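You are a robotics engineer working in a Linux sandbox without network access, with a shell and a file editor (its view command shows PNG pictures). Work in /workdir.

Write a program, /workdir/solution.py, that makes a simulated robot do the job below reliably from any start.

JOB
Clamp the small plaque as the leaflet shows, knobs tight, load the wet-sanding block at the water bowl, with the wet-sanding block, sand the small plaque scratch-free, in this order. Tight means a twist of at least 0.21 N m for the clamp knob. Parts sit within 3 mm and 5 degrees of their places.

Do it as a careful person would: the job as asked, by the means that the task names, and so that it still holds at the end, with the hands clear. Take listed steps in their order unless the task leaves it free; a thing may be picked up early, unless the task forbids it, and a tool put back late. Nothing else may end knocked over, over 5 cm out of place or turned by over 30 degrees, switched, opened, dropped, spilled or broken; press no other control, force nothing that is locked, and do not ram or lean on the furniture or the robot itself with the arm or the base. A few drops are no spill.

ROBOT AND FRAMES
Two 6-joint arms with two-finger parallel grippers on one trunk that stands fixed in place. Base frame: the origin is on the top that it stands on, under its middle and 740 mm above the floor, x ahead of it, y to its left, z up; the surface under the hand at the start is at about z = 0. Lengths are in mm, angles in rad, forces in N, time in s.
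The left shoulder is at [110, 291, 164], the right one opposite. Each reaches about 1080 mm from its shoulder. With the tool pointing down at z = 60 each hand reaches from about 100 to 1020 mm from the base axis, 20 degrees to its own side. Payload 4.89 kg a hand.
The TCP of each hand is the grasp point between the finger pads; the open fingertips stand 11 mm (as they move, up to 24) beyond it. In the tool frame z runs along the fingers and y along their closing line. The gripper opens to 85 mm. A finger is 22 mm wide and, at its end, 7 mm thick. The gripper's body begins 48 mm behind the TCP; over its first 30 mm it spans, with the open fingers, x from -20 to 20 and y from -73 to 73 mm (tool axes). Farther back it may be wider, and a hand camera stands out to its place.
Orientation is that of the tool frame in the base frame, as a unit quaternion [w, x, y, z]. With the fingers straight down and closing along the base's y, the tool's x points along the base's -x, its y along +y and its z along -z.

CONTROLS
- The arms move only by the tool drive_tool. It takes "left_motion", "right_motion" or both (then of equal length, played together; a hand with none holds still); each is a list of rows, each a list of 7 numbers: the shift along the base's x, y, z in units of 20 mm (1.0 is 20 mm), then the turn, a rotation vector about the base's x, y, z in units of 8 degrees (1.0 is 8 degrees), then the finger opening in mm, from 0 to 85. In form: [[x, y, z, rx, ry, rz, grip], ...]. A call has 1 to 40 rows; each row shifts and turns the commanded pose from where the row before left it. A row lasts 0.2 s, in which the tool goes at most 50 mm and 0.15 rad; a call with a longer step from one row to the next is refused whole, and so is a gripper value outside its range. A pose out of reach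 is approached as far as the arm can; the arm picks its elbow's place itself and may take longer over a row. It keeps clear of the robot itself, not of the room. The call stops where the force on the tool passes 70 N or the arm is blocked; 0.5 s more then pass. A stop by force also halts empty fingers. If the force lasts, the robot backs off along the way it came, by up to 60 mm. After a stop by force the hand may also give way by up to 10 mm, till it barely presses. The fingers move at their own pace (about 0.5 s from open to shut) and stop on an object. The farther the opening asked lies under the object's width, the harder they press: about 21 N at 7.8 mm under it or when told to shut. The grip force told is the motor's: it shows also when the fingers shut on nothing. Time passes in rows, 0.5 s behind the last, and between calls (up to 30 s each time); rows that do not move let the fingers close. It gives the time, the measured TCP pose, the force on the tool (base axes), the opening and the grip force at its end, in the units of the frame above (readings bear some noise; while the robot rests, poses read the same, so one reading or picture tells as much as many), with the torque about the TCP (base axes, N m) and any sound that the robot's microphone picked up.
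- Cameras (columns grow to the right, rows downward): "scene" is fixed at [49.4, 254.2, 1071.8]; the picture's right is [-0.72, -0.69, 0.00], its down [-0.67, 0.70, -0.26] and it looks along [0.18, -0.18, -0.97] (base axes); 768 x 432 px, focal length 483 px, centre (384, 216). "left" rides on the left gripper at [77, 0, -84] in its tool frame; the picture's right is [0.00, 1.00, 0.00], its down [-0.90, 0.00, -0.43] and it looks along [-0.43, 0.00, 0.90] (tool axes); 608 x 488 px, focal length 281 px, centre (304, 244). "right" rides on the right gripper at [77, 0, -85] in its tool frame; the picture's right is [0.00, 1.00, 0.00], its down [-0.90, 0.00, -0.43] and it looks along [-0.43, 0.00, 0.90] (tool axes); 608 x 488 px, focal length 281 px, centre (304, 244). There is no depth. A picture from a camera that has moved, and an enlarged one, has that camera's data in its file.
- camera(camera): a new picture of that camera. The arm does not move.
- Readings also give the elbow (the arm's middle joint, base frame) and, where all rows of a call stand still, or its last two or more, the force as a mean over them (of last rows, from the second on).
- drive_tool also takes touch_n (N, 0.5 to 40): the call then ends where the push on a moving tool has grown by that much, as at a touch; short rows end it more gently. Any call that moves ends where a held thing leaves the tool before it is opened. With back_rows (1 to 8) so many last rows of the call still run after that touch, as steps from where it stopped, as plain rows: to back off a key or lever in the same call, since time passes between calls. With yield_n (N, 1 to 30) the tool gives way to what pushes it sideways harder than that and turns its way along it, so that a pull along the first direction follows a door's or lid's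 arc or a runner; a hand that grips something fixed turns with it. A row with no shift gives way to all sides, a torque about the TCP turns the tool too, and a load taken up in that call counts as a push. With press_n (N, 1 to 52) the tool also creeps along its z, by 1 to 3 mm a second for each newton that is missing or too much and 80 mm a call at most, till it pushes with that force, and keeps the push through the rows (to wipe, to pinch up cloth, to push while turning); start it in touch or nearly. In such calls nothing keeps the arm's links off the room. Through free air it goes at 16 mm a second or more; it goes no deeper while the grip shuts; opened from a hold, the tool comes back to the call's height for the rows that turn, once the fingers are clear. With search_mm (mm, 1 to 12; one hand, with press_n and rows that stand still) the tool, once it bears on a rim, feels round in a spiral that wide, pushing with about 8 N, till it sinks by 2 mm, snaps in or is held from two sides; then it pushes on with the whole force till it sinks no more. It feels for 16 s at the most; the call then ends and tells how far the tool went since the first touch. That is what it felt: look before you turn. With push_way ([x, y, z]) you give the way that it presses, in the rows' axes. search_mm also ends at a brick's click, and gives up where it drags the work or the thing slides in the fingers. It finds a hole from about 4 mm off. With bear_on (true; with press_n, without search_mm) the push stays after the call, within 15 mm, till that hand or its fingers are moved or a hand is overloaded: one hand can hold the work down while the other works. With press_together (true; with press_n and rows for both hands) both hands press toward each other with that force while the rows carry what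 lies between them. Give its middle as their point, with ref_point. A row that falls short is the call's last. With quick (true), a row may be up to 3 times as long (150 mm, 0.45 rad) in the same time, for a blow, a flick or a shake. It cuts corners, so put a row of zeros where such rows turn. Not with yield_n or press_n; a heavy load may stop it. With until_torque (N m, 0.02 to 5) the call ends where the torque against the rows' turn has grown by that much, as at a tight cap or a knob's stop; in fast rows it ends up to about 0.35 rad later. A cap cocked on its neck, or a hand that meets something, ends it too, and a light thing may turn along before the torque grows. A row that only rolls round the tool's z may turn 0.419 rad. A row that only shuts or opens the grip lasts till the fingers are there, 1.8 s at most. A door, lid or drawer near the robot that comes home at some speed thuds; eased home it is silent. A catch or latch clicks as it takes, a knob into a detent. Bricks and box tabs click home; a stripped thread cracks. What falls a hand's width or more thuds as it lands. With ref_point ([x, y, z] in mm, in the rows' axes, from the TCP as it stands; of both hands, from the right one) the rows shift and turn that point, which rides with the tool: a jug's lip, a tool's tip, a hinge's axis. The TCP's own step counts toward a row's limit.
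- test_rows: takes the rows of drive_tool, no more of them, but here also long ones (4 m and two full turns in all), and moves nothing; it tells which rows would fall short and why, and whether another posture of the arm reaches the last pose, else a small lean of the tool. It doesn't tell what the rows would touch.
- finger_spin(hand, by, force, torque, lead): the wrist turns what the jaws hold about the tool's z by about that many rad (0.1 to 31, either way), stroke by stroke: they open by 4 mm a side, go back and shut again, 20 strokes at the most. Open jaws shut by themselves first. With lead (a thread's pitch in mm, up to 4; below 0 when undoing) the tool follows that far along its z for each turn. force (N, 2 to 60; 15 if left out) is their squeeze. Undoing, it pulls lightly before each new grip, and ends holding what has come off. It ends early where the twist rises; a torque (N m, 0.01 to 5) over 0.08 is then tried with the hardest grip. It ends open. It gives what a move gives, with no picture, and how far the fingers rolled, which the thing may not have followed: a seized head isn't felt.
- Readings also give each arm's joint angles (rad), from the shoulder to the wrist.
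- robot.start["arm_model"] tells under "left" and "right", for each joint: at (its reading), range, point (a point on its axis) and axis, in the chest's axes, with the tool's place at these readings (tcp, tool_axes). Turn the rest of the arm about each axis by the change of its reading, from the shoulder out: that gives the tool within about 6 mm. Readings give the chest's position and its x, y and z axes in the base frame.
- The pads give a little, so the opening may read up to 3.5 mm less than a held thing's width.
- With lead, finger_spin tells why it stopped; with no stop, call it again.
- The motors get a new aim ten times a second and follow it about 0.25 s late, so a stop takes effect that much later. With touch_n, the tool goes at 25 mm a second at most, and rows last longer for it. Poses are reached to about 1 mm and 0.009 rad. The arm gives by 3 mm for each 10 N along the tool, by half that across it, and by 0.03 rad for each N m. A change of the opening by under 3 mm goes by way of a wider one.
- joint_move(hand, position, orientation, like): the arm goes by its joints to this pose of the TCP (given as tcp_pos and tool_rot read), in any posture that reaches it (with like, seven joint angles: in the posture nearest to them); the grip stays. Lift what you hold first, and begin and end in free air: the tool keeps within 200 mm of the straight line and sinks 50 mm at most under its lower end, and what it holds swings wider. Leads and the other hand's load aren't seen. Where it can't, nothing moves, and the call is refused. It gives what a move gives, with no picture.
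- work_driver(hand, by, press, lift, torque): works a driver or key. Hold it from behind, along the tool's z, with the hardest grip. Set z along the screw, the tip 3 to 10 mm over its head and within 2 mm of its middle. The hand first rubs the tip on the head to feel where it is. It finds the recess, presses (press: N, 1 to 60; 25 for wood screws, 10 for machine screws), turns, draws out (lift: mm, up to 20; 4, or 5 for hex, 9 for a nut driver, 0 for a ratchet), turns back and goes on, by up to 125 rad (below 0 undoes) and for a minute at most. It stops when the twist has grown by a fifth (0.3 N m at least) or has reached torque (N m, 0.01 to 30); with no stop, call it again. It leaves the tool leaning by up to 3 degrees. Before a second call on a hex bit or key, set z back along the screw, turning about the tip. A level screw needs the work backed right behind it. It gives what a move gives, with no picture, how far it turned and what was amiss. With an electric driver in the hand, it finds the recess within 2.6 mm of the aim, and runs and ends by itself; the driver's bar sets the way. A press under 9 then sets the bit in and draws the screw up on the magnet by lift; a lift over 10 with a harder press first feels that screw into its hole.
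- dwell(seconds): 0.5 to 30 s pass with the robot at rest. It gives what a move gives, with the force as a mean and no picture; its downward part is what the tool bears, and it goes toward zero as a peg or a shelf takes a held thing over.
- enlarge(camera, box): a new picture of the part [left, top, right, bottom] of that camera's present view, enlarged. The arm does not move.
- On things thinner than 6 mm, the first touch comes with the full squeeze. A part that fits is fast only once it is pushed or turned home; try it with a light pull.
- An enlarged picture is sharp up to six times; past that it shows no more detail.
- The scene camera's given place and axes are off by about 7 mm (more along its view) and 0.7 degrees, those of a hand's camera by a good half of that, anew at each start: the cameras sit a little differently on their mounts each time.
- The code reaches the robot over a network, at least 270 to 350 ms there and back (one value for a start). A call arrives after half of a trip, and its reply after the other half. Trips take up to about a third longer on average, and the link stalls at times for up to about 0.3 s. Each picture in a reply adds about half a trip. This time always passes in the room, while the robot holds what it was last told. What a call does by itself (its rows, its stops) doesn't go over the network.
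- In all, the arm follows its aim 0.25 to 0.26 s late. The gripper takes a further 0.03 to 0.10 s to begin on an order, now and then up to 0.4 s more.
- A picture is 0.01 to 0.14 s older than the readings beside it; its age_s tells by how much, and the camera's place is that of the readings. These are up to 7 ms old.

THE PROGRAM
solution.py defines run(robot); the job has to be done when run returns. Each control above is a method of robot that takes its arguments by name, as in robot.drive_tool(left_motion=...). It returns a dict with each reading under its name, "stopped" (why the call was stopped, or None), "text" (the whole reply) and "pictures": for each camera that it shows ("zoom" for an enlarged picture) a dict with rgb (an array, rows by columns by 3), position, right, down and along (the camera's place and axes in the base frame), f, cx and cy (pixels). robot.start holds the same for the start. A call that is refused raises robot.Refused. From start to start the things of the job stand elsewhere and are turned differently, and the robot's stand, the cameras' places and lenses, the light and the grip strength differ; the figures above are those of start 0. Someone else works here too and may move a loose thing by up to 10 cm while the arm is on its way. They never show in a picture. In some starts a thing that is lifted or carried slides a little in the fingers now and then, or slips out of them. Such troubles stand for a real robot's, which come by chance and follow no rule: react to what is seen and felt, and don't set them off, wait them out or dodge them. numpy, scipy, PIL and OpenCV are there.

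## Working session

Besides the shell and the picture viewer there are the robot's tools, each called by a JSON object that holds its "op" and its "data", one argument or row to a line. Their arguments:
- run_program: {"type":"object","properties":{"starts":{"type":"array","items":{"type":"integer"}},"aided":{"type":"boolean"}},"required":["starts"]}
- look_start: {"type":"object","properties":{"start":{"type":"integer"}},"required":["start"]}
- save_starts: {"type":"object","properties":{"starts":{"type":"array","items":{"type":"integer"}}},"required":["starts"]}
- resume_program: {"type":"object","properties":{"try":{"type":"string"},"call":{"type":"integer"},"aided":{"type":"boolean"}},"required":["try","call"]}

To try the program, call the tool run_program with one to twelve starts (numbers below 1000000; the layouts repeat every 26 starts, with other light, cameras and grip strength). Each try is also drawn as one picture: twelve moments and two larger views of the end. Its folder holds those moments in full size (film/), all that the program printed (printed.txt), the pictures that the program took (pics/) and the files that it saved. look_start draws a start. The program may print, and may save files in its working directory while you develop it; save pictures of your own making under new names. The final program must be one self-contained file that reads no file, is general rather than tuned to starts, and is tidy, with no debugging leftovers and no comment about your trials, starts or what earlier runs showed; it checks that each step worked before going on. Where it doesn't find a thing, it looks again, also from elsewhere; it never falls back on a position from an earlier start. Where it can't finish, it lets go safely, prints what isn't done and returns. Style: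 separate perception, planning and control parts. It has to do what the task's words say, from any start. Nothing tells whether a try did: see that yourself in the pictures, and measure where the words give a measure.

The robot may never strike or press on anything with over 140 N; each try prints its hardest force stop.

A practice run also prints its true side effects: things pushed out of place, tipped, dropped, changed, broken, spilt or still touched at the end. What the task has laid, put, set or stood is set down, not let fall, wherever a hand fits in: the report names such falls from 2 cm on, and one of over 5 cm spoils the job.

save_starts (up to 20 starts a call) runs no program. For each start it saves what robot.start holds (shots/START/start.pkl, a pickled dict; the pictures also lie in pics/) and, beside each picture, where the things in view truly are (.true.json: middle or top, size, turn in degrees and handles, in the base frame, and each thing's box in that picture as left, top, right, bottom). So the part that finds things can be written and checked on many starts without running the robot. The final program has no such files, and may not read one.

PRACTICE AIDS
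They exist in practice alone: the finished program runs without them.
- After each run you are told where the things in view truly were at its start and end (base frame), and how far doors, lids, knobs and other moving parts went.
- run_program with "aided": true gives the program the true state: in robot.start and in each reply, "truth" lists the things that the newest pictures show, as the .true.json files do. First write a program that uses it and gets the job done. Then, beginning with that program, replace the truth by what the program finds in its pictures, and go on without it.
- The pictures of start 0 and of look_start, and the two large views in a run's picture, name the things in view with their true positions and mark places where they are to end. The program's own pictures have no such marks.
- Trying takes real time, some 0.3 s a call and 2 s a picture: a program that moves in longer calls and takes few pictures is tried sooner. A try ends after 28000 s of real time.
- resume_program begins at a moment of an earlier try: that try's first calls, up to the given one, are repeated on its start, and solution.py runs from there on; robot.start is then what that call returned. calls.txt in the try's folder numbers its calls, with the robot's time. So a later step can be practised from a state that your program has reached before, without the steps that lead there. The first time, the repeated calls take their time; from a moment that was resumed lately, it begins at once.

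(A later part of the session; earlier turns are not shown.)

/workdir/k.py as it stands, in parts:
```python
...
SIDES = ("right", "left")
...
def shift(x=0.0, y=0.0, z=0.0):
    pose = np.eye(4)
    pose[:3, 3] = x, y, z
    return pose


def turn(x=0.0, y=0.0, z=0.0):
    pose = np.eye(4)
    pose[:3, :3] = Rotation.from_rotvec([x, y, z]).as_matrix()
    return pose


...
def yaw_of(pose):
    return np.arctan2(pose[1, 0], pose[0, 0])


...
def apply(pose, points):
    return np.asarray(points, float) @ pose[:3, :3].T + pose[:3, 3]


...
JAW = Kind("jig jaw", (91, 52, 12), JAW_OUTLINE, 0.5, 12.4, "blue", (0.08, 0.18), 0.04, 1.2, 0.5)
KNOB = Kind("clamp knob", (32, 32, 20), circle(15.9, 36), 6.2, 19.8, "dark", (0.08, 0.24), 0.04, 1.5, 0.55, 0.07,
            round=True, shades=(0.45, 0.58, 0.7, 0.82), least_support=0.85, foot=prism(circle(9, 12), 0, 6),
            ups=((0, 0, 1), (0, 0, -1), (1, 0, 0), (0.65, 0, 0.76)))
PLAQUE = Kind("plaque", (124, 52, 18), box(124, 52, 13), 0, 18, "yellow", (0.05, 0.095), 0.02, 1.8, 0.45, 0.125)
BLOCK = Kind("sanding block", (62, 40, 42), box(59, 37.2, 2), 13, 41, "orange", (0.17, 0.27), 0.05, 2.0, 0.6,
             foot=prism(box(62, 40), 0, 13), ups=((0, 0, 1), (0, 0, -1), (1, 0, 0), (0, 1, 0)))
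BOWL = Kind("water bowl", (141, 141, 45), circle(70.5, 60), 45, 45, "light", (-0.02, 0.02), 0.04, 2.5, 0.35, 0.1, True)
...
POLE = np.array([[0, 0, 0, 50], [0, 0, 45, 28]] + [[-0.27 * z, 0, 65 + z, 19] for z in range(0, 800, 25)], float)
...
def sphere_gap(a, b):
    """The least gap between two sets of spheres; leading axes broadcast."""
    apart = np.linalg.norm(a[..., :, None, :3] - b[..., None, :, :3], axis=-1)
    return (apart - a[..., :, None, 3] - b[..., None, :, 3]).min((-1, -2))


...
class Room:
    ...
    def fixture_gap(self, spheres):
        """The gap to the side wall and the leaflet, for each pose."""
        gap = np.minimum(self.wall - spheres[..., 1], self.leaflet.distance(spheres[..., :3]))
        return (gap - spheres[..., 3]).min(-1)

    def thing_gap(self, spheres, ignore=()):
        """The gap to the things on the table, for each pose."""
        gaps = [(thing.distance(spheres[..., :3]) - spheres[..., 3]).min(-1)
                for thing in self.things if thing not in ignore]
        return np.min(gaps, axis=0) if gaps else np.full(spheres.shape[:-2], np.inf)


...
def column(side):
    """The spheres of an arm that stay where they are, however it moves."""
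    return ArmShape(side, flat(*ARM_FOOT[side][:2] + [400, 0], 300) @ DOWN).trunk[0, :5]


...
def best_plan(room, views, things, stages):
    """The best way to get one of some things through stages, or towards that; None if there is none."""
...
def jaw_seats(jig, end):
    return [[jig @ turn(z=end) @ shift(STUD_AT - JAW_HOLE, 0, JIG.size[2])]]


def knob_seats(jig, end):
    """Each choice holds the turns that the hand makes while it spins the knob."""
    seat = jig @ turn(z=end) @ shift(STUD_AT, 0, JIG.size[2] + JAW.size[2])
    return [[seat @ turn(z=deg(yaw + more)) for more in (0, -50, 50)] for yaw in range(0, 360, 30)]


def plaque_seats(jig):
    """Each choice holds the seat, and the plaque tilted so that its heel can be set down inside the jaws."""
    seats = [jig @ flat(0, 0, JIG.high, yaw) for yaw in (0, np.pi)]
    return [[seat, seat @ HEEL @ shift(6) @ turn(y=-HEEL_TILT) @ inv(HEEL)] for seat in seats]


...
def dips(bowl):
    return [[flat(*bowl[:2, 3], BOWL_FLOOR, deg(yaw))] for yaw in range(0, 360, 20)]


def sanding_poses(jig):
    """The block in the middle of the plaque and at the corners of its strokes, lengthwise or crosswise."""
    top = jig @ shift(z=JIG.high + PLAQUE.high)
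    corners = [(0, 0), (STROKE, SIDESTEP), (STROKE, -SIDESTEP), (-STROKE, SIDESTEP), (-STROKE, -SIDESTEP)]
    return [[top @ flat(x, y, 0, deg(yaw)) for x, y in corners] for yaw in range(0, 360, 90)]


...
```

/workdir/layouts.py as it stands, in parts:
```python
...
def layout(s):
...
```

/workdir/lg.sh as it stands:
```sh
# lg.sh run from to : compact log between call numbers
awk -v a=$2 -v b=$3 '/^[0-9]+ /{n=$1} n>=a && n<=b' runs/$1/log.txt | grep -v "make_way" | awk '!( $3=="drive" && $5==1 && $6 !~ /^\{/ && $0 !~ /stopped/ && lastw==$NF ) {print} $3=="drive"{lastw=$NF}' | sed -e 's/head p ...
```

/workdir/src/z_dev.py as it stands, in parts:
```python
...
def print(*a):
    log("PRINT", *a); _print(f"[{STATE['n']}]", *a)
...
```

View /workdir/v/s.png

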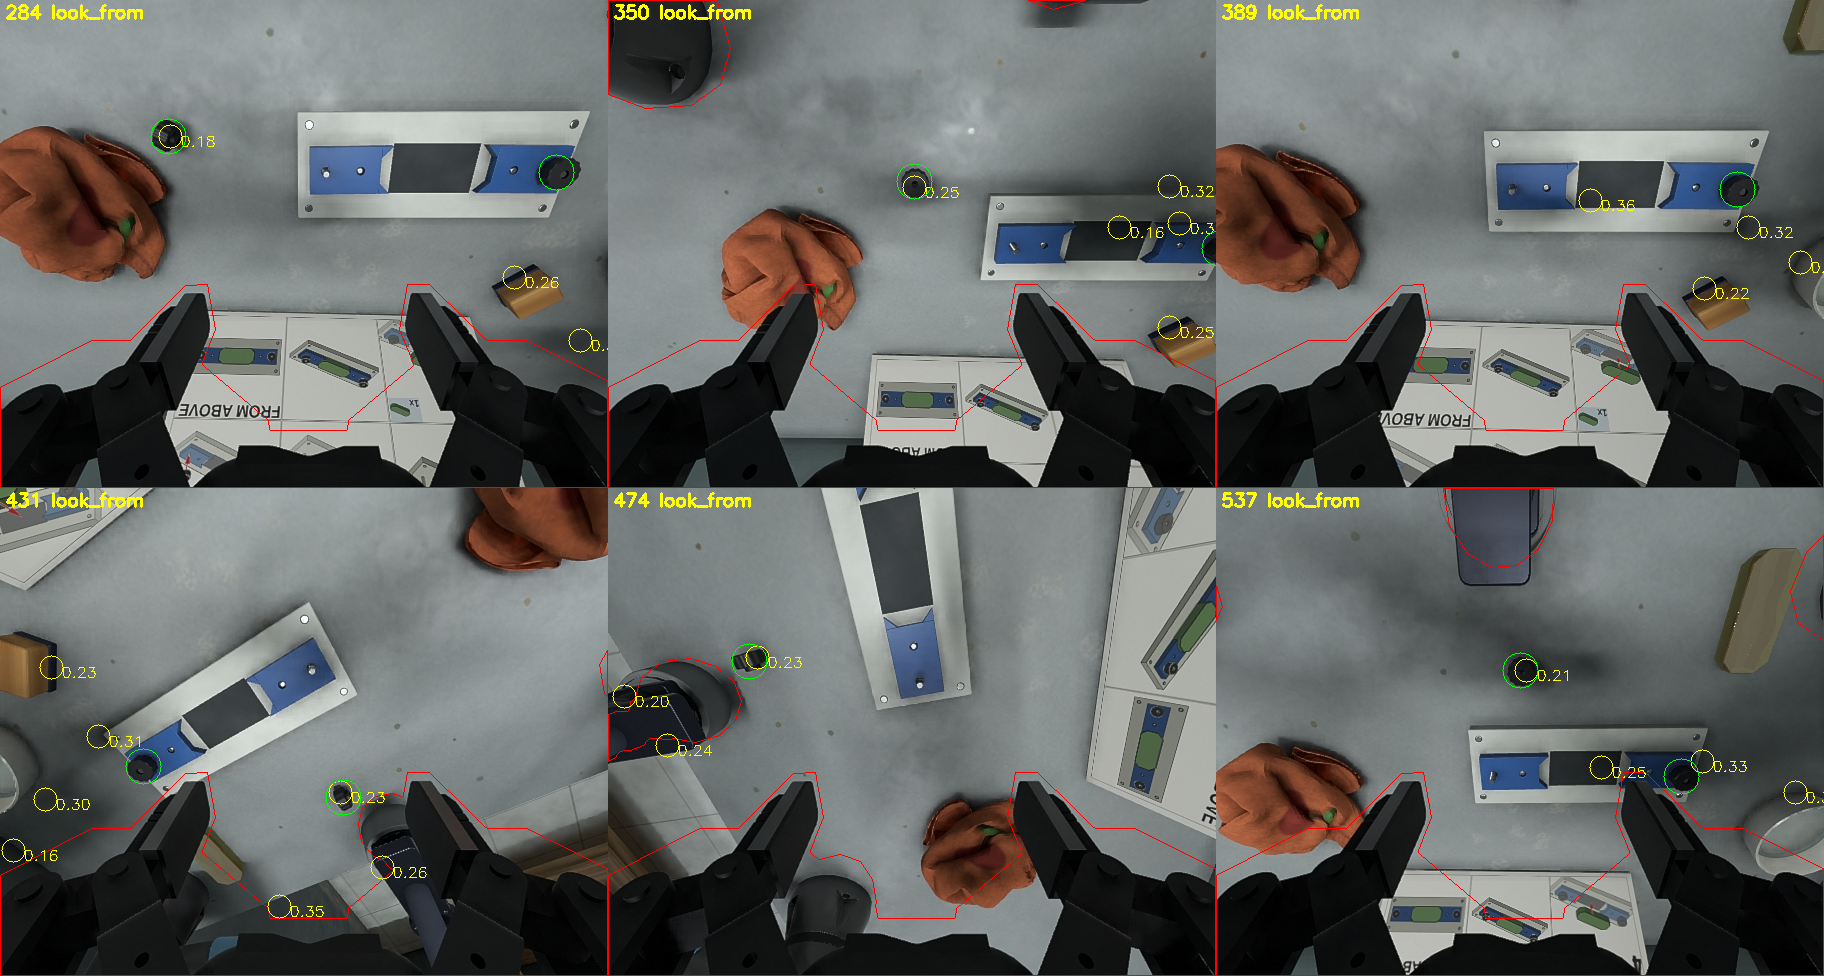

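```bash
cd /workdir && cat layouts.py | head -40; cat > t27.py <<'EOF'
from layouts import *
import k,time,sys
k.bare_table=lambda *a:True
rng=np.random.default_rng(int(sys.argv[1])); N=int(sys.argv[2]); R={}
fixed=np.concatenate([POLE[:2],*[column(s)[:2] for s in SIDES]])
for it in range(N):
    s=int(rng.integers(26)); room,jig=layout(s)
    kind=[JAW,KNOB,PLAQUE,PLAQUE,BLOCK][rng.integers(5)]
    of=lambda kind:[t for t in room.things if t.kind is kind and t.loose]
    for k2,seats in ((JAW,jaw_seats),(KNOB,knob_seats),(PLAQUE,None)):
        if k2 is kind: break
        for th,end in zip(of(k2),(0,np.pi)):
            th.pose=seats(jig,end)[0][0] if seats else plaque_seats(jig)[0][0]; th.loose=False
    th=of(kind)[rng.integers(len(of(kind)))]; p0=th.pose
    while True:
        a=rng.uniform(0,7); th.pose=shift(*rng.uniform(50,100)*np.array([np.cos(a),np.sin(a)]))@p0@turn(z=rng.normal()*.15)
        pts=apply(th.pose,np.concatenate([kind.hull,(kind.hull+np.roll(kind.hull,1,0))/2])); sp=np.column_stack([pts,0*pts[:,0]])
        if min(room.thing_gap(sp,(th,)),room.fixture_gap(sp),sphere_gap(sp,fixed))>3: break
    stages={JAW:[jaw_seats(jig,0)],KNOB:[knob_seats(jig,0)],PLAQUE:[plaque_seats(jig)],BLOCK:[dips(of(BOWL)[0].pose),sanding_poses(jig)]}[kind]
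    out=[]; t0=time.time(); start=th.pose
    for _ in range(5):
        P=best_plan(room,[],[th],stages)
        if not P: out.append('NONE'); break
        if P.dragging: out.append('drag')
        elif P.attitude is not None: out.append('relay')
        else: out.append('go'); break
        th.pose=P.place
    R.setdefault((kind.name,*out),[]).append(round(time.time()-t0))
    if out[-1]!='go' or len(out)>3: print(s,kind.name,start[:2,3].round(),round(np.degrees(yaw_of(start))),out,'wall',room.wall)
for k_,v in sorted(R.items()): print(k_,len(v),max(v),'s')
EOF
(timeout 550 python t27.py 1 130 > v/a.txt 2>&1 &) ; timeout 550 python t27.py 2 130; sleep 15; cat v/a.txt
```

```text
from k import *
from util import load,truth
import pickle,glob
NAMES={'jig jaw':JAW,'clamp knob':KNOB,'small plaque':PLAQUE,'wet-sanding block':BLOCK,'water bowl':BOWL}
SH={8:50,10:100,20:100,7:200,13:200,25:200,11:300,24:300}; XS={12:-50,15:-100}
def layout(s):
    T=truth(s)
    for f in glob.glob(f'runs/016_start{s}/views.pkl'):
        T=list({(t['name'],*t['centre']):t for t in T+[t for w in pickle.load(open(f,'rb')) for t in w['truth']]}.values())
    sh=SH.get(s,0)
    things=[Thing(NAMES[t['name']],flat(*t['centre'][:2],0,deg(t.get('yaw',0)))) for t in T if t['name'] in NAMES]
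    L=[t for t in T if 'leaflet' in t['name']]
    c,y=(L[0]['centre'],deg(L[0]['yaw']+90)) if L else ((600,150+sh),0)
    lf=Leaflet(flat(c[0],c[1],0,y)@shift(-96),10)
    jig=flat(293+XS.get(s,0),105+sh,0,deg(90))
    return Room(556+sh,lf,things+[Thing(JIG,jig,False)]),jigTraceback (most recent call last):
  File "/workdir/t27.py", line 14, in <module>
    th=of(kind)[rng.integers(len(of(kind)))]; p0=th.pose
                ~~~~~~~~~~~~^^^^^^^^^^^^^^^
  File "numpy/random/_generator.pyx", line 677, in numpy.random._generator.Generator.integers
  File "numpy/random/_bounded_integers.pyx", line 1334, in numpy.random._bounded_integers._rand_int64
ValueError: high <= 0
```

```bash
cd /workdir && pkill -f t27.py; sed -i 's/^    th=of(kind)\[rng/    if not of(kind) or not of(BOWL): continue\n    th=of(kind)[rng/' t27.py && (timeout 500 python t27.py 1 150 > v/a.txt 2>&1 &) ; timeout 500 python t27.py 2 150; sleep 25; cat v/a.txt
```

```text
('clamp knob', 'go') 29 1 s
('jig jaw', 'go') 28 0 s
('jig jaw', 'relay', 'go') 1 3 s
('plaque', 'drag', 'go') 3 6 s
('plaque', 'drag', 'relay', 'go') 1 5 s
('plaque', 'go') 52 4 s
('plaque', 'relay', 'go') 8 6 s
('sanding block', 'go') 23 1 s
('sanding block', 'relay', 'go') 2 9 s
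('clamp knob', 'go') 27 1 s
('clamp knob', 'relay', 'go') 1 8 s
('jig jaw', 'go') 27 0 s
('jig jaw', 'relay', 'go') 3 4 s
('plaque', 'drag', 'go') 2 5 s
('plaque', 'go') 64 1 s
('plaque', 'relay', 'go') 4 7 s
('sanding block', 'go') 21 1 s
```

{"op": "run_program", "data": {
  "starts": [200001,200010,400001,100009,200020,300013,300022,400013,500003,500016],
  "aided": true
}}

```text
start 200001: the program ran to its end; ended at 977 s after 391 calls; force stops 0; side effects: none; picture: runs/026_start200001/film.png
truly, at the start (base frame, mm): small plaque middle [316.0, 320.0, 9.0], turned -177.0 degrees; jig jaw middle [138.0, -68.0, 6.0], turned 113.0 degrees; jig jaw middle [303.0, -128.0, 6.0], turned -105.0 degrees; clamp knob middle [425.0, -47.0, 10.0], turned 169.0 degrees; clamp knob middle [378.0, -171.0, 10.0], turned -111.0 degrees; wet-sanding block middle [434.0, 191.0, 21.0], turned 104.0 degrees; water bowl middle [311.0, 459.0, 22.0], turned 13.0 degrees; sanding leaflet middle [602.0, 201.0, 133.0], turned -94.0 degrees; orange t-shirt middle [353.0, -317.0, 31.0]
truly, at the end (base frame, mm): small plaque middle [294.0, 104.0, 25.0], turned -90.0 degrees; jig jaw middle [295.0, 202.0, 22.0], turned 90.0 degrees; jig jaw middle [295.0, 8.0, 22.0], turned -89.0 degrees; clamp knob middle [295.0, 229.0, 38.0], turned 108.0 degrees; clamp knob middle [295.0, -19.0, 38.0], turned -116.0 degrees; wet-sanding block middle [434.0, 189.0, 21.0], turned 103.0 degrees; water bowl middle [311.0, 459.0, 22.0], turned 13.0 degrees; sanding leaflet middle [602.0, 201.0, 133.0], turned -94.0 degrees; orange t-shirt middle [353.0, -317.0, 31.0]
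[87] Setback (fit the first jaw): the jig jaw slipped out of the fingers.
[149] Setback (fit the first jaw): the jig jaw slipped out of the fingers.
[210] Setback (fit the second jaw): the jig jaw slipped out of the fingers.

start 200010: the program ran to its end; ended at 1233 s after 531 calls; force stops 0; side effects: none; picture: runs/026_start200010/film.png
truly, at the start (base frame, mm): small plaque middle [110.0, 234.0, 9.0], turned 58.0 degrees; jig jaw middle [135.0, 53.0, 6.0], turned 136.0 degrees; jig jaw middle [119.0, -69.0, 6.0], turned -38.0 degrees; clamp knob middle [256.0, -86.0, 10.0], turned 14.0 degrees; clamp knob middle [386.0, -133.0, 10.0], turned -38.0 degrees; wet-sanding block middle [384.0, 292.0, 21.0], turned -8.0 degrees; water bowl middle [359.0, 430.0, 22.0], turned -142.0 degrees; sanding leaflet middle [594.0, 83.0, 133.0], turned -93.0 degrees
truly, at the end (base frame, mm): small plaque middle [110.0, 234.0, 9.0], turned 58.0 degrees; jig jaw middle [270.0, 186.0, 37.0], turned 90.0 degrees; jig jaw middle [119.0, -69.0, 6.0], turned -38.0 degrees; clamp knob middle [256.0, -86.0, 10.0], turned 14.0 degrees; clamp knob middle [386.0, -133.0, 10.0], turned -38.0 degrees; wet-sanding block middle [384.0, 292.0, 21.0], turned -8.0 degrees; water bowl middle [359.0, 430.0, 22.0], turned -142.0 degrees; orange t-shirt middle [353.0, -317.0, 31.0]; sanding leaflet middle [594.0, 83.0, 133.0], turned -93.0 degrees
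[88] Setback (fit the first jaw): the jig jaw slipped out of the fingers.
[121] Setback (fit the first jaw): the jig jaw slipped out of the fingers.
[218] Setback (fit the first jaw): the jig jaw could not be taken.
[293] Setback (fit the first jaw): the jig jaw could not be taken.
[367] Setback (fit the first jaw): the jig jaw could not be taken.
[406] Setback (fit the first jaw): the left arm finds no clear way.
[417] Setback (fit the first jaw): the left arm finds no clear way.
[440] Setback (fit the first jaw): the left arm finds no clear way.
[514] Setback (fit the first jaw): the jig jaw could not be taken.
[531] Setback (fit the first jaw): the left arm finds no clear way.
[531] Stopped: could not fit the first jaw. Not done: fit the first jaw; fit the second jaw; tighten the first knob; tighten the second knob; lay the plaque between the jaws; wet the block and sand the plaque; put the block back.

start 400001: the program ran to its end; ended at 993 s after 401 calls; force stops 0; side effects: none; picture: runs/026_start400001/film.png
truly, at the start (base frame, mm): small plaque middle [256.0, 437.0, 9.0], turned 104.0 degrees; jig jaw middle [135.0, 124.0, 6.0], turned 139.0 degrees; jig jaw middle [121.0, -135.0, 6.0], turned -29.0 degrees; clamp knob middle [412.0, 9.0, 10.0], turned -131.0 degrees; clamp knob middle [446.0, -73.0, 10.0], turned -110.0 degrees; wet-sanding block middle [361.0, 319.0, 21.0], turned -174.0 degrees; water bowl middle [433.0, 473.0, 22.0], turned 179.0 degrees; sanding leaflet middle [595.0, 103.0, 133.0], turned -87.0 degrees
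truly, at the end (base frame, mm): small plaque middle [295.0, 103.0, 25.0], turned 90.0 degrees; jig jaw middle [295.0, 201.0, 22.0], turned 91.0 degrees; jig jaw middle [295.0, 8.0, 22.0], turned -90.0 degrees; clamp knob middle [295.0, 229.0, 38.0], turned -153.0 degrees; clamp knob middle [295.0, -19.0, 38.0], turned -137.0 degrees; wet-sanding block middle [362.0, 319.0, 21.0], turned -174.0 degrees; water bowl middle [433.0, 473.0, 22.0], turned 179.0 degrees; sanding leaflet middle [595.0, 103.0, 133.0], turned -87.0 degrees; orange t-shirt middle [353.0, -317.0, 31.0]
[204] Setback (lay the plaque between the jaws): the plaque does not sit in its place.
[261] Setback (wet the block and sand the plaque): the sanding block slipped out of the fingers.
[292] Setback (wet the block and sand the plaque): the sanding block slipped out of the fingers.
[336] Setback (wet the block and sand the plaque): the sanding block slipped out of the fingers.

start 100009: the program ran to its end; ended at 1612 s after 665 calls; force stops 0; side effects: none; picture: runs/026_start100009/film.png
truly, at the start (base frame, mm): small plaque middle [311.0, 537.0, 9.0], turned -32.0 degrees; jig jaw middle [145.0, 88.0, 6.0], turned -8.0 degrees; jig jaw middle [421.0, 240.0, 6.0], turned 103.0 degrees; clamp knob middle [393.0, 121.0, 10.0], turned 146.0 degrees; clamp knob middle [507.0, 126.0, 10.0], turned 17.0 degrees; wet-sanding block middle [415.0, 407.0, 21.0], turned 163.0 degrees; water bowl middle [111.0, 667.0, 22.0], turned 121.0 degrees; orange t-shirt middle [353.0, -117.0, 31.0]; sanding leaflet middle [611.0, 411.0, 133.0], turned -87.0 degrees
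truly, at the end (base frame, mm): small plaque middle [295.0, 304.0, 25.0], turned -90.0 degrees; jig jaw middle [295.0, 208.0, 22.0], turned -90.0 degrees; jig jaw middle [295.0, 401.0, 22.0], turned 92.0 degrees; clamp knob middle [295.0, 181.0, 38.0], turned -44.0 degrees; clamp knob middle [295.0, 429.0, 38.0], turned -11.0 degrees; wet-sanding block middle [415.0, 407.0, 21.0], turned 164.0 degrees; water bowl middle [111.0, 667.0, 22.0], turned 121.0 degrees; sanding leaflet middle [611.0, 411.0, 133.0], turned -87.0 degrees; orange t-shirt middle [353.0, -117.0, 31.0]
[140] Setback (tighten the first knob): the clamp knob slipped out of the fingers.
[175] Setback (tighten the first knob): the clamp knob slipped out of the fingers.
[222] Setback (tighten the second knob): the clamp knob is no longer where it was.
[305] Setback (tighten the second knob): the clamp knob slipped out of the fingers.

start 200020: the program ran to its end; ended at 1090 s after 430 calls; force stops 0; side effects: none; picture: runs/026_start200020/film.png
truly, at the start (base frame, mm): small plaque middle [105.0, 203.0, 9.0], turned 107.0 degrees; jig jaw middle [64.0, -122.0, 6.0], turned -179.0 degrees; jig jaw middle [256.0, -113.0, 6.0], turned -32.0 degrees; clamp knob middle [436.0, -57.0, 10.0], turned -108.0 degrees; clamp knob middle [357.0, -138.0, 10.0], turned -31.0 degrees; wet-sanding block middle [420.0, 205.0, 21.0], turned -175.0 degrees; water bowl middle [361.0, 399.0, 22.0], turned -77.0 degrees; sanding leaflet middle [576.0, 101.0, 133.0], turned -90.0 degrees; orange t-shirt middle [353.0, -317.0, 31.0]
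truly, at the end (base frame, mm): small plaque middle [297.0, 105.0, 25.0], turned 90.0 degrees; jig jaw middle [295.0, 9.0, 22.0], turned -91.0 degrees; jig jaw middle [296.0, 202.0, 22.0], turned 89.0 degrees; clamp knob middle [295.0, 229.0, 38.0], turned -130.0 degrees; clamp knob middle [295.0, -19.0, 38.0], turned -45.0 degrees; wet-sanding block middle [419.0, 205.0, 21.0], turned -176.0 degrees; water bowl middle [361.0, 399.0, 22.0], turned -77.0 degrees; sanding leaflet middle [576.0, 101.0, 133.0], turned -90.0 degrees; orange t-shirt middle [353.0, -317.0, 31.0]
[115] Setback (fit the second jaw): the jig jaw slipped out of the fingers.
[149] Setback (fit the second jaw): the jig jaw slipped out of the fingers.
[177] Setback (fit the second jaw): the jig jaw is no longer where it was.
[209] Setback (fit the second jaw): the jig jaw slipped out of the fingers.
[337] Setback (lay the plaque between the jaws): the plaque does not sit in its place.

start 300013: the program ran to its end; ended at 930 s after 327 calls; force stops 0; side effects: none; picture: runs/026_start300013/film.png
truly, at the start (base frame, mm): small plaque middle [318.0, 568.0, 9.0], turned -175.0 degrees; jig jaw middle [132.0, 2.0, 6.0], turned 14.0 degrees; jig jaw middle [154.0, 267.0, 6.0], turned -68.0 degrees; clamp knob middle [437.0, 128.0, 10.0], turned -126.0 degrees; clamp knob middle [346.0, 76.0, 10.0], turned 50.0 degrees; wet-sanding block middle [393.0, 464.0, 21.0], turned -66.0 degrees; water bowl middle [128.0, 614.0, 22.0], turned 7.0 degrees; orange t-shirt middle [353.0, -117.0, 31.0]; sanding leaflet middle [586.0, 274.0, 133.0], turned -91.0 degrees
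truly, at the end (base frame, mm): small plaque middle [296.0, 306.0, 25.0], turned 90.0 degrees; jig jaw middle [296.0, 209.0, 22.0], turned -90.0 degrees; jig jaw middle [295.0, 401.0, 22.0], turned 91.0 degrees; clamp knob middle [295.0, 429.0, 38.0], turned -143.0 degrees; clamp knob middle [295.0, 181.0, 38.0], turned 21.0 degrees; wet-sanding block middle [394.0, 464.0, 21.0], turned -66.0 degrees; water bowl middle [128.0, 614.0, 22.0], turned 7.0 degrees; sanding leaflet middle [586.0, 274.0, 133.0], turned -91.0 degrees; orange t-shirt middle [353.0, -117.0, 31.0]
[196] Setback (lay the plaque between the jaws): the plaque slipped out of the fingers.
[232] Setback (lay the plaque between the jaws): the plaque slipped out of the fingers.

start 300022: the program ran to its end; ended at 1012 s after 406 calls; force stops 0; side effects: none; picture: runs/026_start300022/film.png
truly, at the start (base frame, mm): small plaque middle [212.0, 335.0, 9.0], turned 33.0 degrees; jig jaw middle [443.0, 191.0, 6.0], turned -166.0 degrees; jig jaw middle [383.0, -49.0, 6.0], turned 0.0 degrees; clamp knob middle [417.0, 24.0, 10.0], turned -124.0 degrees; clamp knob middle [439.0, -143.0, 10.0], turned 150.0 degrees; wet-sanding block middle [446.0, 318.0, 21.0], turned -75.0 degrees; water bowl middle [240.0, 491.0, 22.0], turned -168.0 degrees; sanding leaflet middle [622.0, 144.0, 133.0], turned -88.0 degrees; orange t-shirt middle [354.0, -267.0, 31.0]
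truly, at the end (base frame, mm): small plaque middle [295.0, 155.0, 25.0], turned -90.0 degrees; jig jaw middle [295.0, 251.0, 22.0], turned 91.0 degrees; jig jaw middle [295.0, 59.0, 22.0], turned -90.0 degrees; clamp knob middle [295.0, 279.0, 38.0], turned -140.0 degrees; clamp knob middle [295.0, 31.0, 38.0], turned 118.0 degrees; wet-sanding block middle [445.0, 318.0, 21.0], turned -74.0 degrees; water bowl middle [240.0, 491.0, 22.0], turned -168.0 degrees; sanding leaflet middle [622.0, 144.0, 133.0], turned -88.0 degrees; orange t-shirt middle [354.0, -267.0, 31.0]
[200] Setback (lay the plaque between the jaws): the plaque slipped out of the fingers.
[235] Setback (lay the plaque between the jaws): the plaque slipped out of the fingers.
[270] Setback (lay the plaque between the jaws): the plaque slipped out of the fingers.

start 400013: the program ran to its end; ended at 1181 s after 449 calls; force stops 0; side effects: none; picture: runs/026_start400013/film.png
truly, at the start (base frame, mm): small plaque middle [370.0, 310.0, 9.0], turned 1.0 degrees; jig jaw middle [129.0, -10.0, 6.0], turned 173.0 degrees; jig jaw middle [214.0, -217.0, 6.0], turned 89.0 degrees; clamp knob middle [410.0, 22.0, 10.0], turned 139.0 degrees; clamp knob middle [416.0, -74.0, 10.0], turned -124.0 degrees; wet-sanding block middle [429.0, 133.0, 21.0], turned -161.0 degrees; water bowl middle [352.0, 446.0, 22.0], turned 80.0 degrees; sanding leaflet middle [598.0, 193.0, 133.0], turned -86.0 degrees; orange t-shirt middle [353.0, -317.0, 31.0]
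truly, at the end (base frame, mm): small plaque middle [295.0, 104.0, 25.0], turned 90.0 degrees; jig jaw middle [295.0, 202.0, 22.0], turned 91.0 degrees; jig jaw middle [295.0, 8.0, 22.0], turned -89.0 degrees; clamp knob middle [295.0, 229.0, 38.0], turned 133.0 degrees; clamp knob middle [295.0, -19.0, 38.0], turned -60.0 degrees; wet-sanding block middle [429.0, 132.0, 21.0], turned -161.0 degrees; water bowl middle [352.0, 446.0, 22.0], turned 80.0 degrees; sanding leaflet middle [598.0, 193.0, 133.0], turned -86.0 degrees; orange t-shirt middle [353.0, -317.0, 31.0]
[86] Setback (fit the first jaw): the jig jaw slipped out of the fingers.
[197] Setback (tighten the second knob): the clamp knob slipped out of the fingers.

start 500003: the program ran to its end; ended at 1509 s after 672 calls; force stops 0; side effects: none; picture: runs/026_start500003/film.png
truly, at the start (base frame, mm): small plaque middle [194.0, 293.0, 9.0], turned 17.0 degrees; jig jaw middle [102.0, -41.0, 6.0], turned -80.0 degrees; jig jaw middle [227.0, -114.0, 6.0], turned -59.0 degrees; clamp knob middle [412.0, 101.0, 10.0], turned 2.0 degrees; clamp knob middle [453.0, -179.0, 10.0], turned 163.0 degrees; wet-sanding block middle [409.0, 210.0, 21.0], turned -100.0 degrees; water bowl middle [297.0, 447.0, 22.0], turned -17.0 degrees; sanding leaflet middle [594.0, 109.0, 133.0], turned -93.0 degrees; orange t-shirt middle [353.0, -317.0, 31.0]
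truly, at the end (base frame, mm): small plaque middle [296.0, 104.0, 25.0], turned 90.0 degrees; jig jaw middle [295.0, 201.0, 22.0], turned 92.0 degrees; jig jaw middle [295.0, 8.0, 22.0], turned -90.0 degrees; clamp knob middle [295.0, 229.0, 38.0], turned -18.0 degrees; clamp knob middle [295.0, -19.0, 38.0], turned 135.0 degrees; wet-sanding block middle [408.0, 209.0, 21.0], turned -100.0 degrees; water bowl middle [297.0, 447.0, 22.0], turned -17.0 degrees; sanding leaflet middle [594.0, 109.0, 133.0], turned -93.0 degrees; orange t-shirt middle [353.0, -317.0, 31.0]
[86] Setback (fit the first jaw): the jig jaw slipped out of the fingers.
[120] Setback (fit the first jaw): the jig jaw slipped out of the fingers.
[233] Setback (tighten the second knob): the clamp knob slipped out of the fingers.
[484] Setback (tighten the second knob): the clamp knob is no longer where it was.
[604] Setback (wet the block and sand the plaque): the sanding block slipped out of the fingers.

start 500016: the program ran to its end; ended at 2191 s after 1082 calls; force stops 0; side effects: none; picture: runs/026_start500016/film.png
truly, at the start (base frame, mm): small plaque middle [355.0, 409.0, 9.0], turned -2.0 degrees; jig jaw middle [164.0, 208.0, 6.0], turned 86.0 degrees; jig jaw middle [69.0, 123.0, 6.0], turned 120.0 degrees; clamp knob middle [434.0, 148.0, 10.0], turned 19.0 degrees; clamp knob middle [359.0, -34.0, 10.0], turned 98.0 degrees; wet-sanding block middle [418.0, 284.0, 21.0], turned -156.0 degrees; water bowl middle [253.0, 550.0, 22.0], turned 88.0 degrees; sanding leaflet middle [606.0, 175.0, 133.0], turned -92.0 degrees; orange t-shirt middle [353.0, -217.0, 31.0]
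truly, at the end (base frame, mm): small plaque middle [295.0, 206.0, 25.0], turned -90.0 degrees; jig jaw middle [295.0, 302.0, 22.0], turned 90.0 degrees; jig jaw middle [295.0, 109.0, 22.0], turned -92.0 degrees; clamp knob middle [295.0, 329.0, 38.0], turned -147.0 degrees; clamp knob middle [295.0, 81.0, 38.0], turned 76.0 degrees; wet-sanding block middle [418.0, 283.0, 21.0], turned -156.0 degrees; water bowl middle [253.0, 550.0, 22.0], turned 88.0 degrees; sanding leaflet middle [606.0, 175.0, 133.0], turned -92.0 degrees; orange t-shirt middle [353.0, -217.0, 31.0]
[119] Setback (fit the second jaw): the jig jaw slipped out of the fingers.
[178] Setback (tighten the first knob): the clamp knob slipped out of the fingers.
[653] Setback (tighten the first knob): no hand can get at the clamp knob.
[946] Setback (lay the plaque between the jaws): the plaque slipped out of the fingers.
[1014] Setback (wet the block and sand the plaque): the sanding block slipped out of the fingers.
```

```bash
cd /workdir && sh lg.sh 026_start200010 140 180 210; echo; sh lg.sh 026_start400001 186 226 230
```

```text
140 t234 r 17  (244.8,132.5,121.0|59.7|-0.2,-0.1) f [0.4, 0.7, -0.8] w 85.0 
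141 camera right
  fit locate jig jaw [278.5 189.3   6.5] [0.0, np.float64(16.0)] -> (273.6,185.7,31.2|90.2|-37.9,-0.1) up [ 0.  -0.6  0.8] seen 1.00 sup 0.93 true [270.0, 186.0, 37.0] 90.0 37
>> take right jig jaw cost 3.4 RELAY grasp (0.0,0.0,22.8|0.0|0.0,0.1)
143 t243 l 8  (339.2,104.3,440.3|-30.0|0.4,0.1) f [0.1, 0.2, 0.0] w 85.0 
144 t244 r 1  (244.9,132.6,121.1|59.9|-0.1,0.1) f [-0.1, -0.5, 0.0] w 70.4 
146 t247 r 10  (203.4,186.2,121.4|90.1|-38.0,0.1) f [0.3, 0.1, -0.4] w 70.4 
147 camera right
  fit confirm jig jaw (273.6,185.7,31.2|90.2|-37.9,-0.1) -> (274.0,186.3,31.2|90.4|-37.9,-0.1) seen 1.00 sup 1.00 true [270.0, 186.0, 37.0] 90.0 37
149 t250 r 4  (232.4,185.7,83.4|90.4|-37.6,-0.4) f [-1.2, -0.3, -0.5] w 70.4 
150 t255 r 18 {'touch_n': 6} (256.2,186.7,52.7|90.3|-37.7,-0.1) f [-1.3, 0.9, 1.4] w 70.4 STOP18 touch
151 t257 r 6  (256.8,186.0,117.3|90.5|-37.8,-0.2) f [-0.1, 0.8, 0.7] w 70.4 
>> take right jig jaw cost 3.7 RELAY grasp (4.4,0.0,24.6|0.0|0.0,12.1)
153 t263 l 11  (107.5,184.7,680.4|-45.0|0.0,-0.1) f [-0.4, -1.1, -0.4] w 85.0 
155 t265 r 2  (201.6,191.1,122.1|85.9|-38.5,10.0) f [-0.2, 0.3, 0.5] w 70.4 
156 camera right
  fit confirm jig jaw (274.0,186.3,31.2|90.4|-37.9,-0.1) -> (274.4,186.5,31.2|90.4|-37.9,-0.1) seen 1.00 sup 1.00 true [270.0, 186.0, 37.0] 90.0 37
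158 t268 r 4  (232.9,190.5,87.0|86.3|-38.0,10.2) f [-0.1, 0.8, -0.3] w 70.4 
160 t273 r 18 {'touch_n': 6} (255.3,190.1,54.4|86.3|-38.0,10.3) f [-0.7, 0.2, 0.9] w 70.4 STOP17 touch
161 t275 r 6  (254.9,190.3,117.9|86.3|-38.0,10.2) f [0.3, -0.5, 0.0] w 70.4 
>> take right jig jaw cost 3.7 RELAY grasp (-4.3,0.0,24.6|0.0|0.0,-11.9)
163 t281 r 4  (205.6,182.2,120.7|94.4|-38.5,-10.0) f [-0.1, -0.6, 0.3] w 70.4 
164 camera right
  fit confirm jig jaw (274.4,186.5,31.2|90.4|-37.9,-0.1) -> (273.9,186.2,31.2|90.3|-37.9,-0.1) seen 1.00 sup 1.00 true [270.0, 186.0, 37.0] 90.0 37
166 t284 r 4  (231.0,181.4,85.4|94.2|-38.4,-10.4) f [-0.4, -0.4, -0.1] w 70.4 
167 t288 r 18 {'touch_n': 6} (255.8,180.5,54.6|94.3|-37.7,-10.2) f [-0.7, -0.1, 1.5] w 70.4 STOP18 touch
168 t291 r 6  (256.1,180.4,117.3|94.3|-37.8,-10.2) f [-0.1, -1.5, 0.2] w 70.4 
>> take right jig jaw cost 3.7 RELAY grasp (-4.3,0.0,24.6|-180.0|0.0,11.9)
170 t302 r 35  (202.7,180.5,121.0|-85.5|38.2,10.2) f [0.4, -0.7, -0.4] w 70.4 
171 camera right
  fit confirm jig jaw (273.9,186.2,31.2|90.3|-37.9,-0.1) -> (273.6,185.4,31.2|90.0|-37.9,-0.1) seen 1.00 sup 0.94 true [270.0, 186.0, 37.0] 90.0 37
173 t305 r 4  (229.9,181.1,86.0|-86.0|38.1,10.0) f [-0.3, 0.0, 0.3] w 70.4 
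174 t310 r 19 {'touch_n': 6} (255.7,181.8,54.7|-86.1|37.8,10.5) f [-0.6, -0.2, 1.2] w 70.4 STOP19 touch
175 t312 r 6  (256.4,181.6,117.4|-86.1|38.0,10.5) f [-0.6, -0.2, -0.3] w 70.4 
>> take right jig jaw cost 3.8 RELAY grasp (0.0,0.0,22.8|-180.0|-0.0,-0.1)
177 t317 r 2  (204.0,185.2,120.1|-89.8|38.3,-0.1) f [1.0, -0.8, -1.3] w 70.4 
178 camera right
  fit confirm jig jaw (273.6,185.4,31.2|90.0|-37.9,-0.1) -> (273.9,184.6,31.2|90.2|-37.9,-0.1) seen 1.00 sup 0.98 true [270.0, 186.0, 37.0] 90.0 37
180 t320 r 4  (233.0,185.3,84.9|-89.8|37.8,0.3) f [-1.3, -0.7, 0.2] w 70.4 

186 t628 r 19 {'touch_n': 6} (258.3,431.6,26.4|103.6|0.2,-11.8) f [-0.4, 0.0, -0.9] w 71.2 
187 camera right
  fit confirm plaque (255.9,436.5,0.0|103.8|0.0,0.0) -> (255.4,436.5,0.0|104.0|0.0,0.0) seen 1.00 sup 0.97 true [256.0, 437.0, 9.0] 104.0 0
190 t634 r 7  (254.8,431.3,98.8|104.2|-0.2,-11.9) f [0.3, 0.3, -1.0] w 51.8 
>> bring right 
192 t637 r 11  (295.7,100.4,99.4|90.2|-0.0,-12.3) f [-0.5, -0.1, -0.9] w 51.8 
193 camera right
  fit check_hold plaque (295.7,105.3,72.4|90.2|-0.0,-0.4) -> (295.3,105.4,72.6|90.1|0.0,-0.4) seen 0.69 sup 0.90 true [296.0, 106.0, 82.0] 90.0 0
>> lay_in right  
194 t639 r 3  (295.5,102.2,73.5|89.9|0.1,-19.8) f [-0.5, 0.2, -1.8] w 51.8 
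195 t642 r 13 {'touch_n': 3} (295.2,103.5,50.1|89.9|0.2,-19.7) f [-1.1, 0.9, 0.6] w 51.8  STOP12 touch
196 t644 r 15 {'touch_n': 4} (296.5,102.6,50.0|89.9|0.1,-19.6) f [0.5, -0.6, -0.4] w 51.8  STOP2 touch
197 t650 r 29 {'press_n': 5} (296.3,106.2,52.5|90.1|-0.3,-12.8) f [0.0, -0.4, 4.6] w 51.8 
199 t654 r 8  (295.8,106.1,141.6|90.1|-0.0,-12.0) f [-0.7, -0.3, -0.1] w 70.4 
200 camera right
202 t659 r 14  (294.2,104.5,144.5|-179.7|-0.1,0.1) f [0.3, -1.0, 0.3] w 69.9 
204 camera right
  fit verify plaque (295.0,105.0,16.4|90.0|0.0,0.0) -> (296.0,112.3,22.5|89.6|-0.2,-6.6) seen 1.00 sup 0.88 true [296.0, 111.0, 32.0] 90.0 7
PRINT Setback (lay the plaque between the jaws): the plaque does not sit in its place.
>> search 
206 t667 r 25  (297.2,111.7,259.2|-0.2|-0.2,-0.5) f [-0.2, 0.4, -1.0] w 85.1 
207 camera right
209 t669 r 5  (238.4,111.5,122.6|0.5|0.2,0.2) f [-0.5, 0.2, 0.6] w 85.1 
210 camera right
212 t674 r 17  (338.5,52.6,116.2|120.0|0.0,-0.3) f [-0.1, 0.1, -0.8] w 85.1 
213 camera right
215 t678 r 9  (368.6,111.2,119.9|-180.0|0.2,0.2) f [0.0, -0.1, 0.0] w 85.1 
216 camera right
218 t683 r 17  (271.4,53.1,120.3|59.7|-0.3,-0.1) f [-0.2, -0.1, 0.9] w 85.1 
219 camera right
  fit locate plaque [304.2 110.5   9. ] [0.0, np.float64(16.0)] -> (296.5,111.7,23.3|90.5|-0.2,-6.7) up [ 0.1 -0.   1. ] seen 1.00 sup 0.90 true [296.0, 111.0, 32.0] 90.0 7
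>> take right plaque cost 0.0 grasp (0.0,0.0,24.8|-180.0|0.0,0.0)
222 t691 r 21  (296.9,108.2,137.1|-89.5|0.2,6.6) f [-0.1, 0.4, -0.6] w 70.0 
223 camera right
  fit confirm plaque (296.5,111.7,23.3|90.5|-0.2,-6.7) -> (296.2,111.9,23.3|89.7|-0.2,-6.7) seen 1.00 sup 1.00 true [296.0, 111.0, 32.0] 90.0 7
225 t694 r 4  (295.7,108.2,93.0|-90.4|-0.0,6.5) f [0.3, -0.1, -0.3] w 70.2 
226 t698 r 19 {'touch_n': 6} (295.9,108.1,47.5|-90.5|-0.0,6.6) f [0.0, -0.2, 0.1] w 70.2 
```

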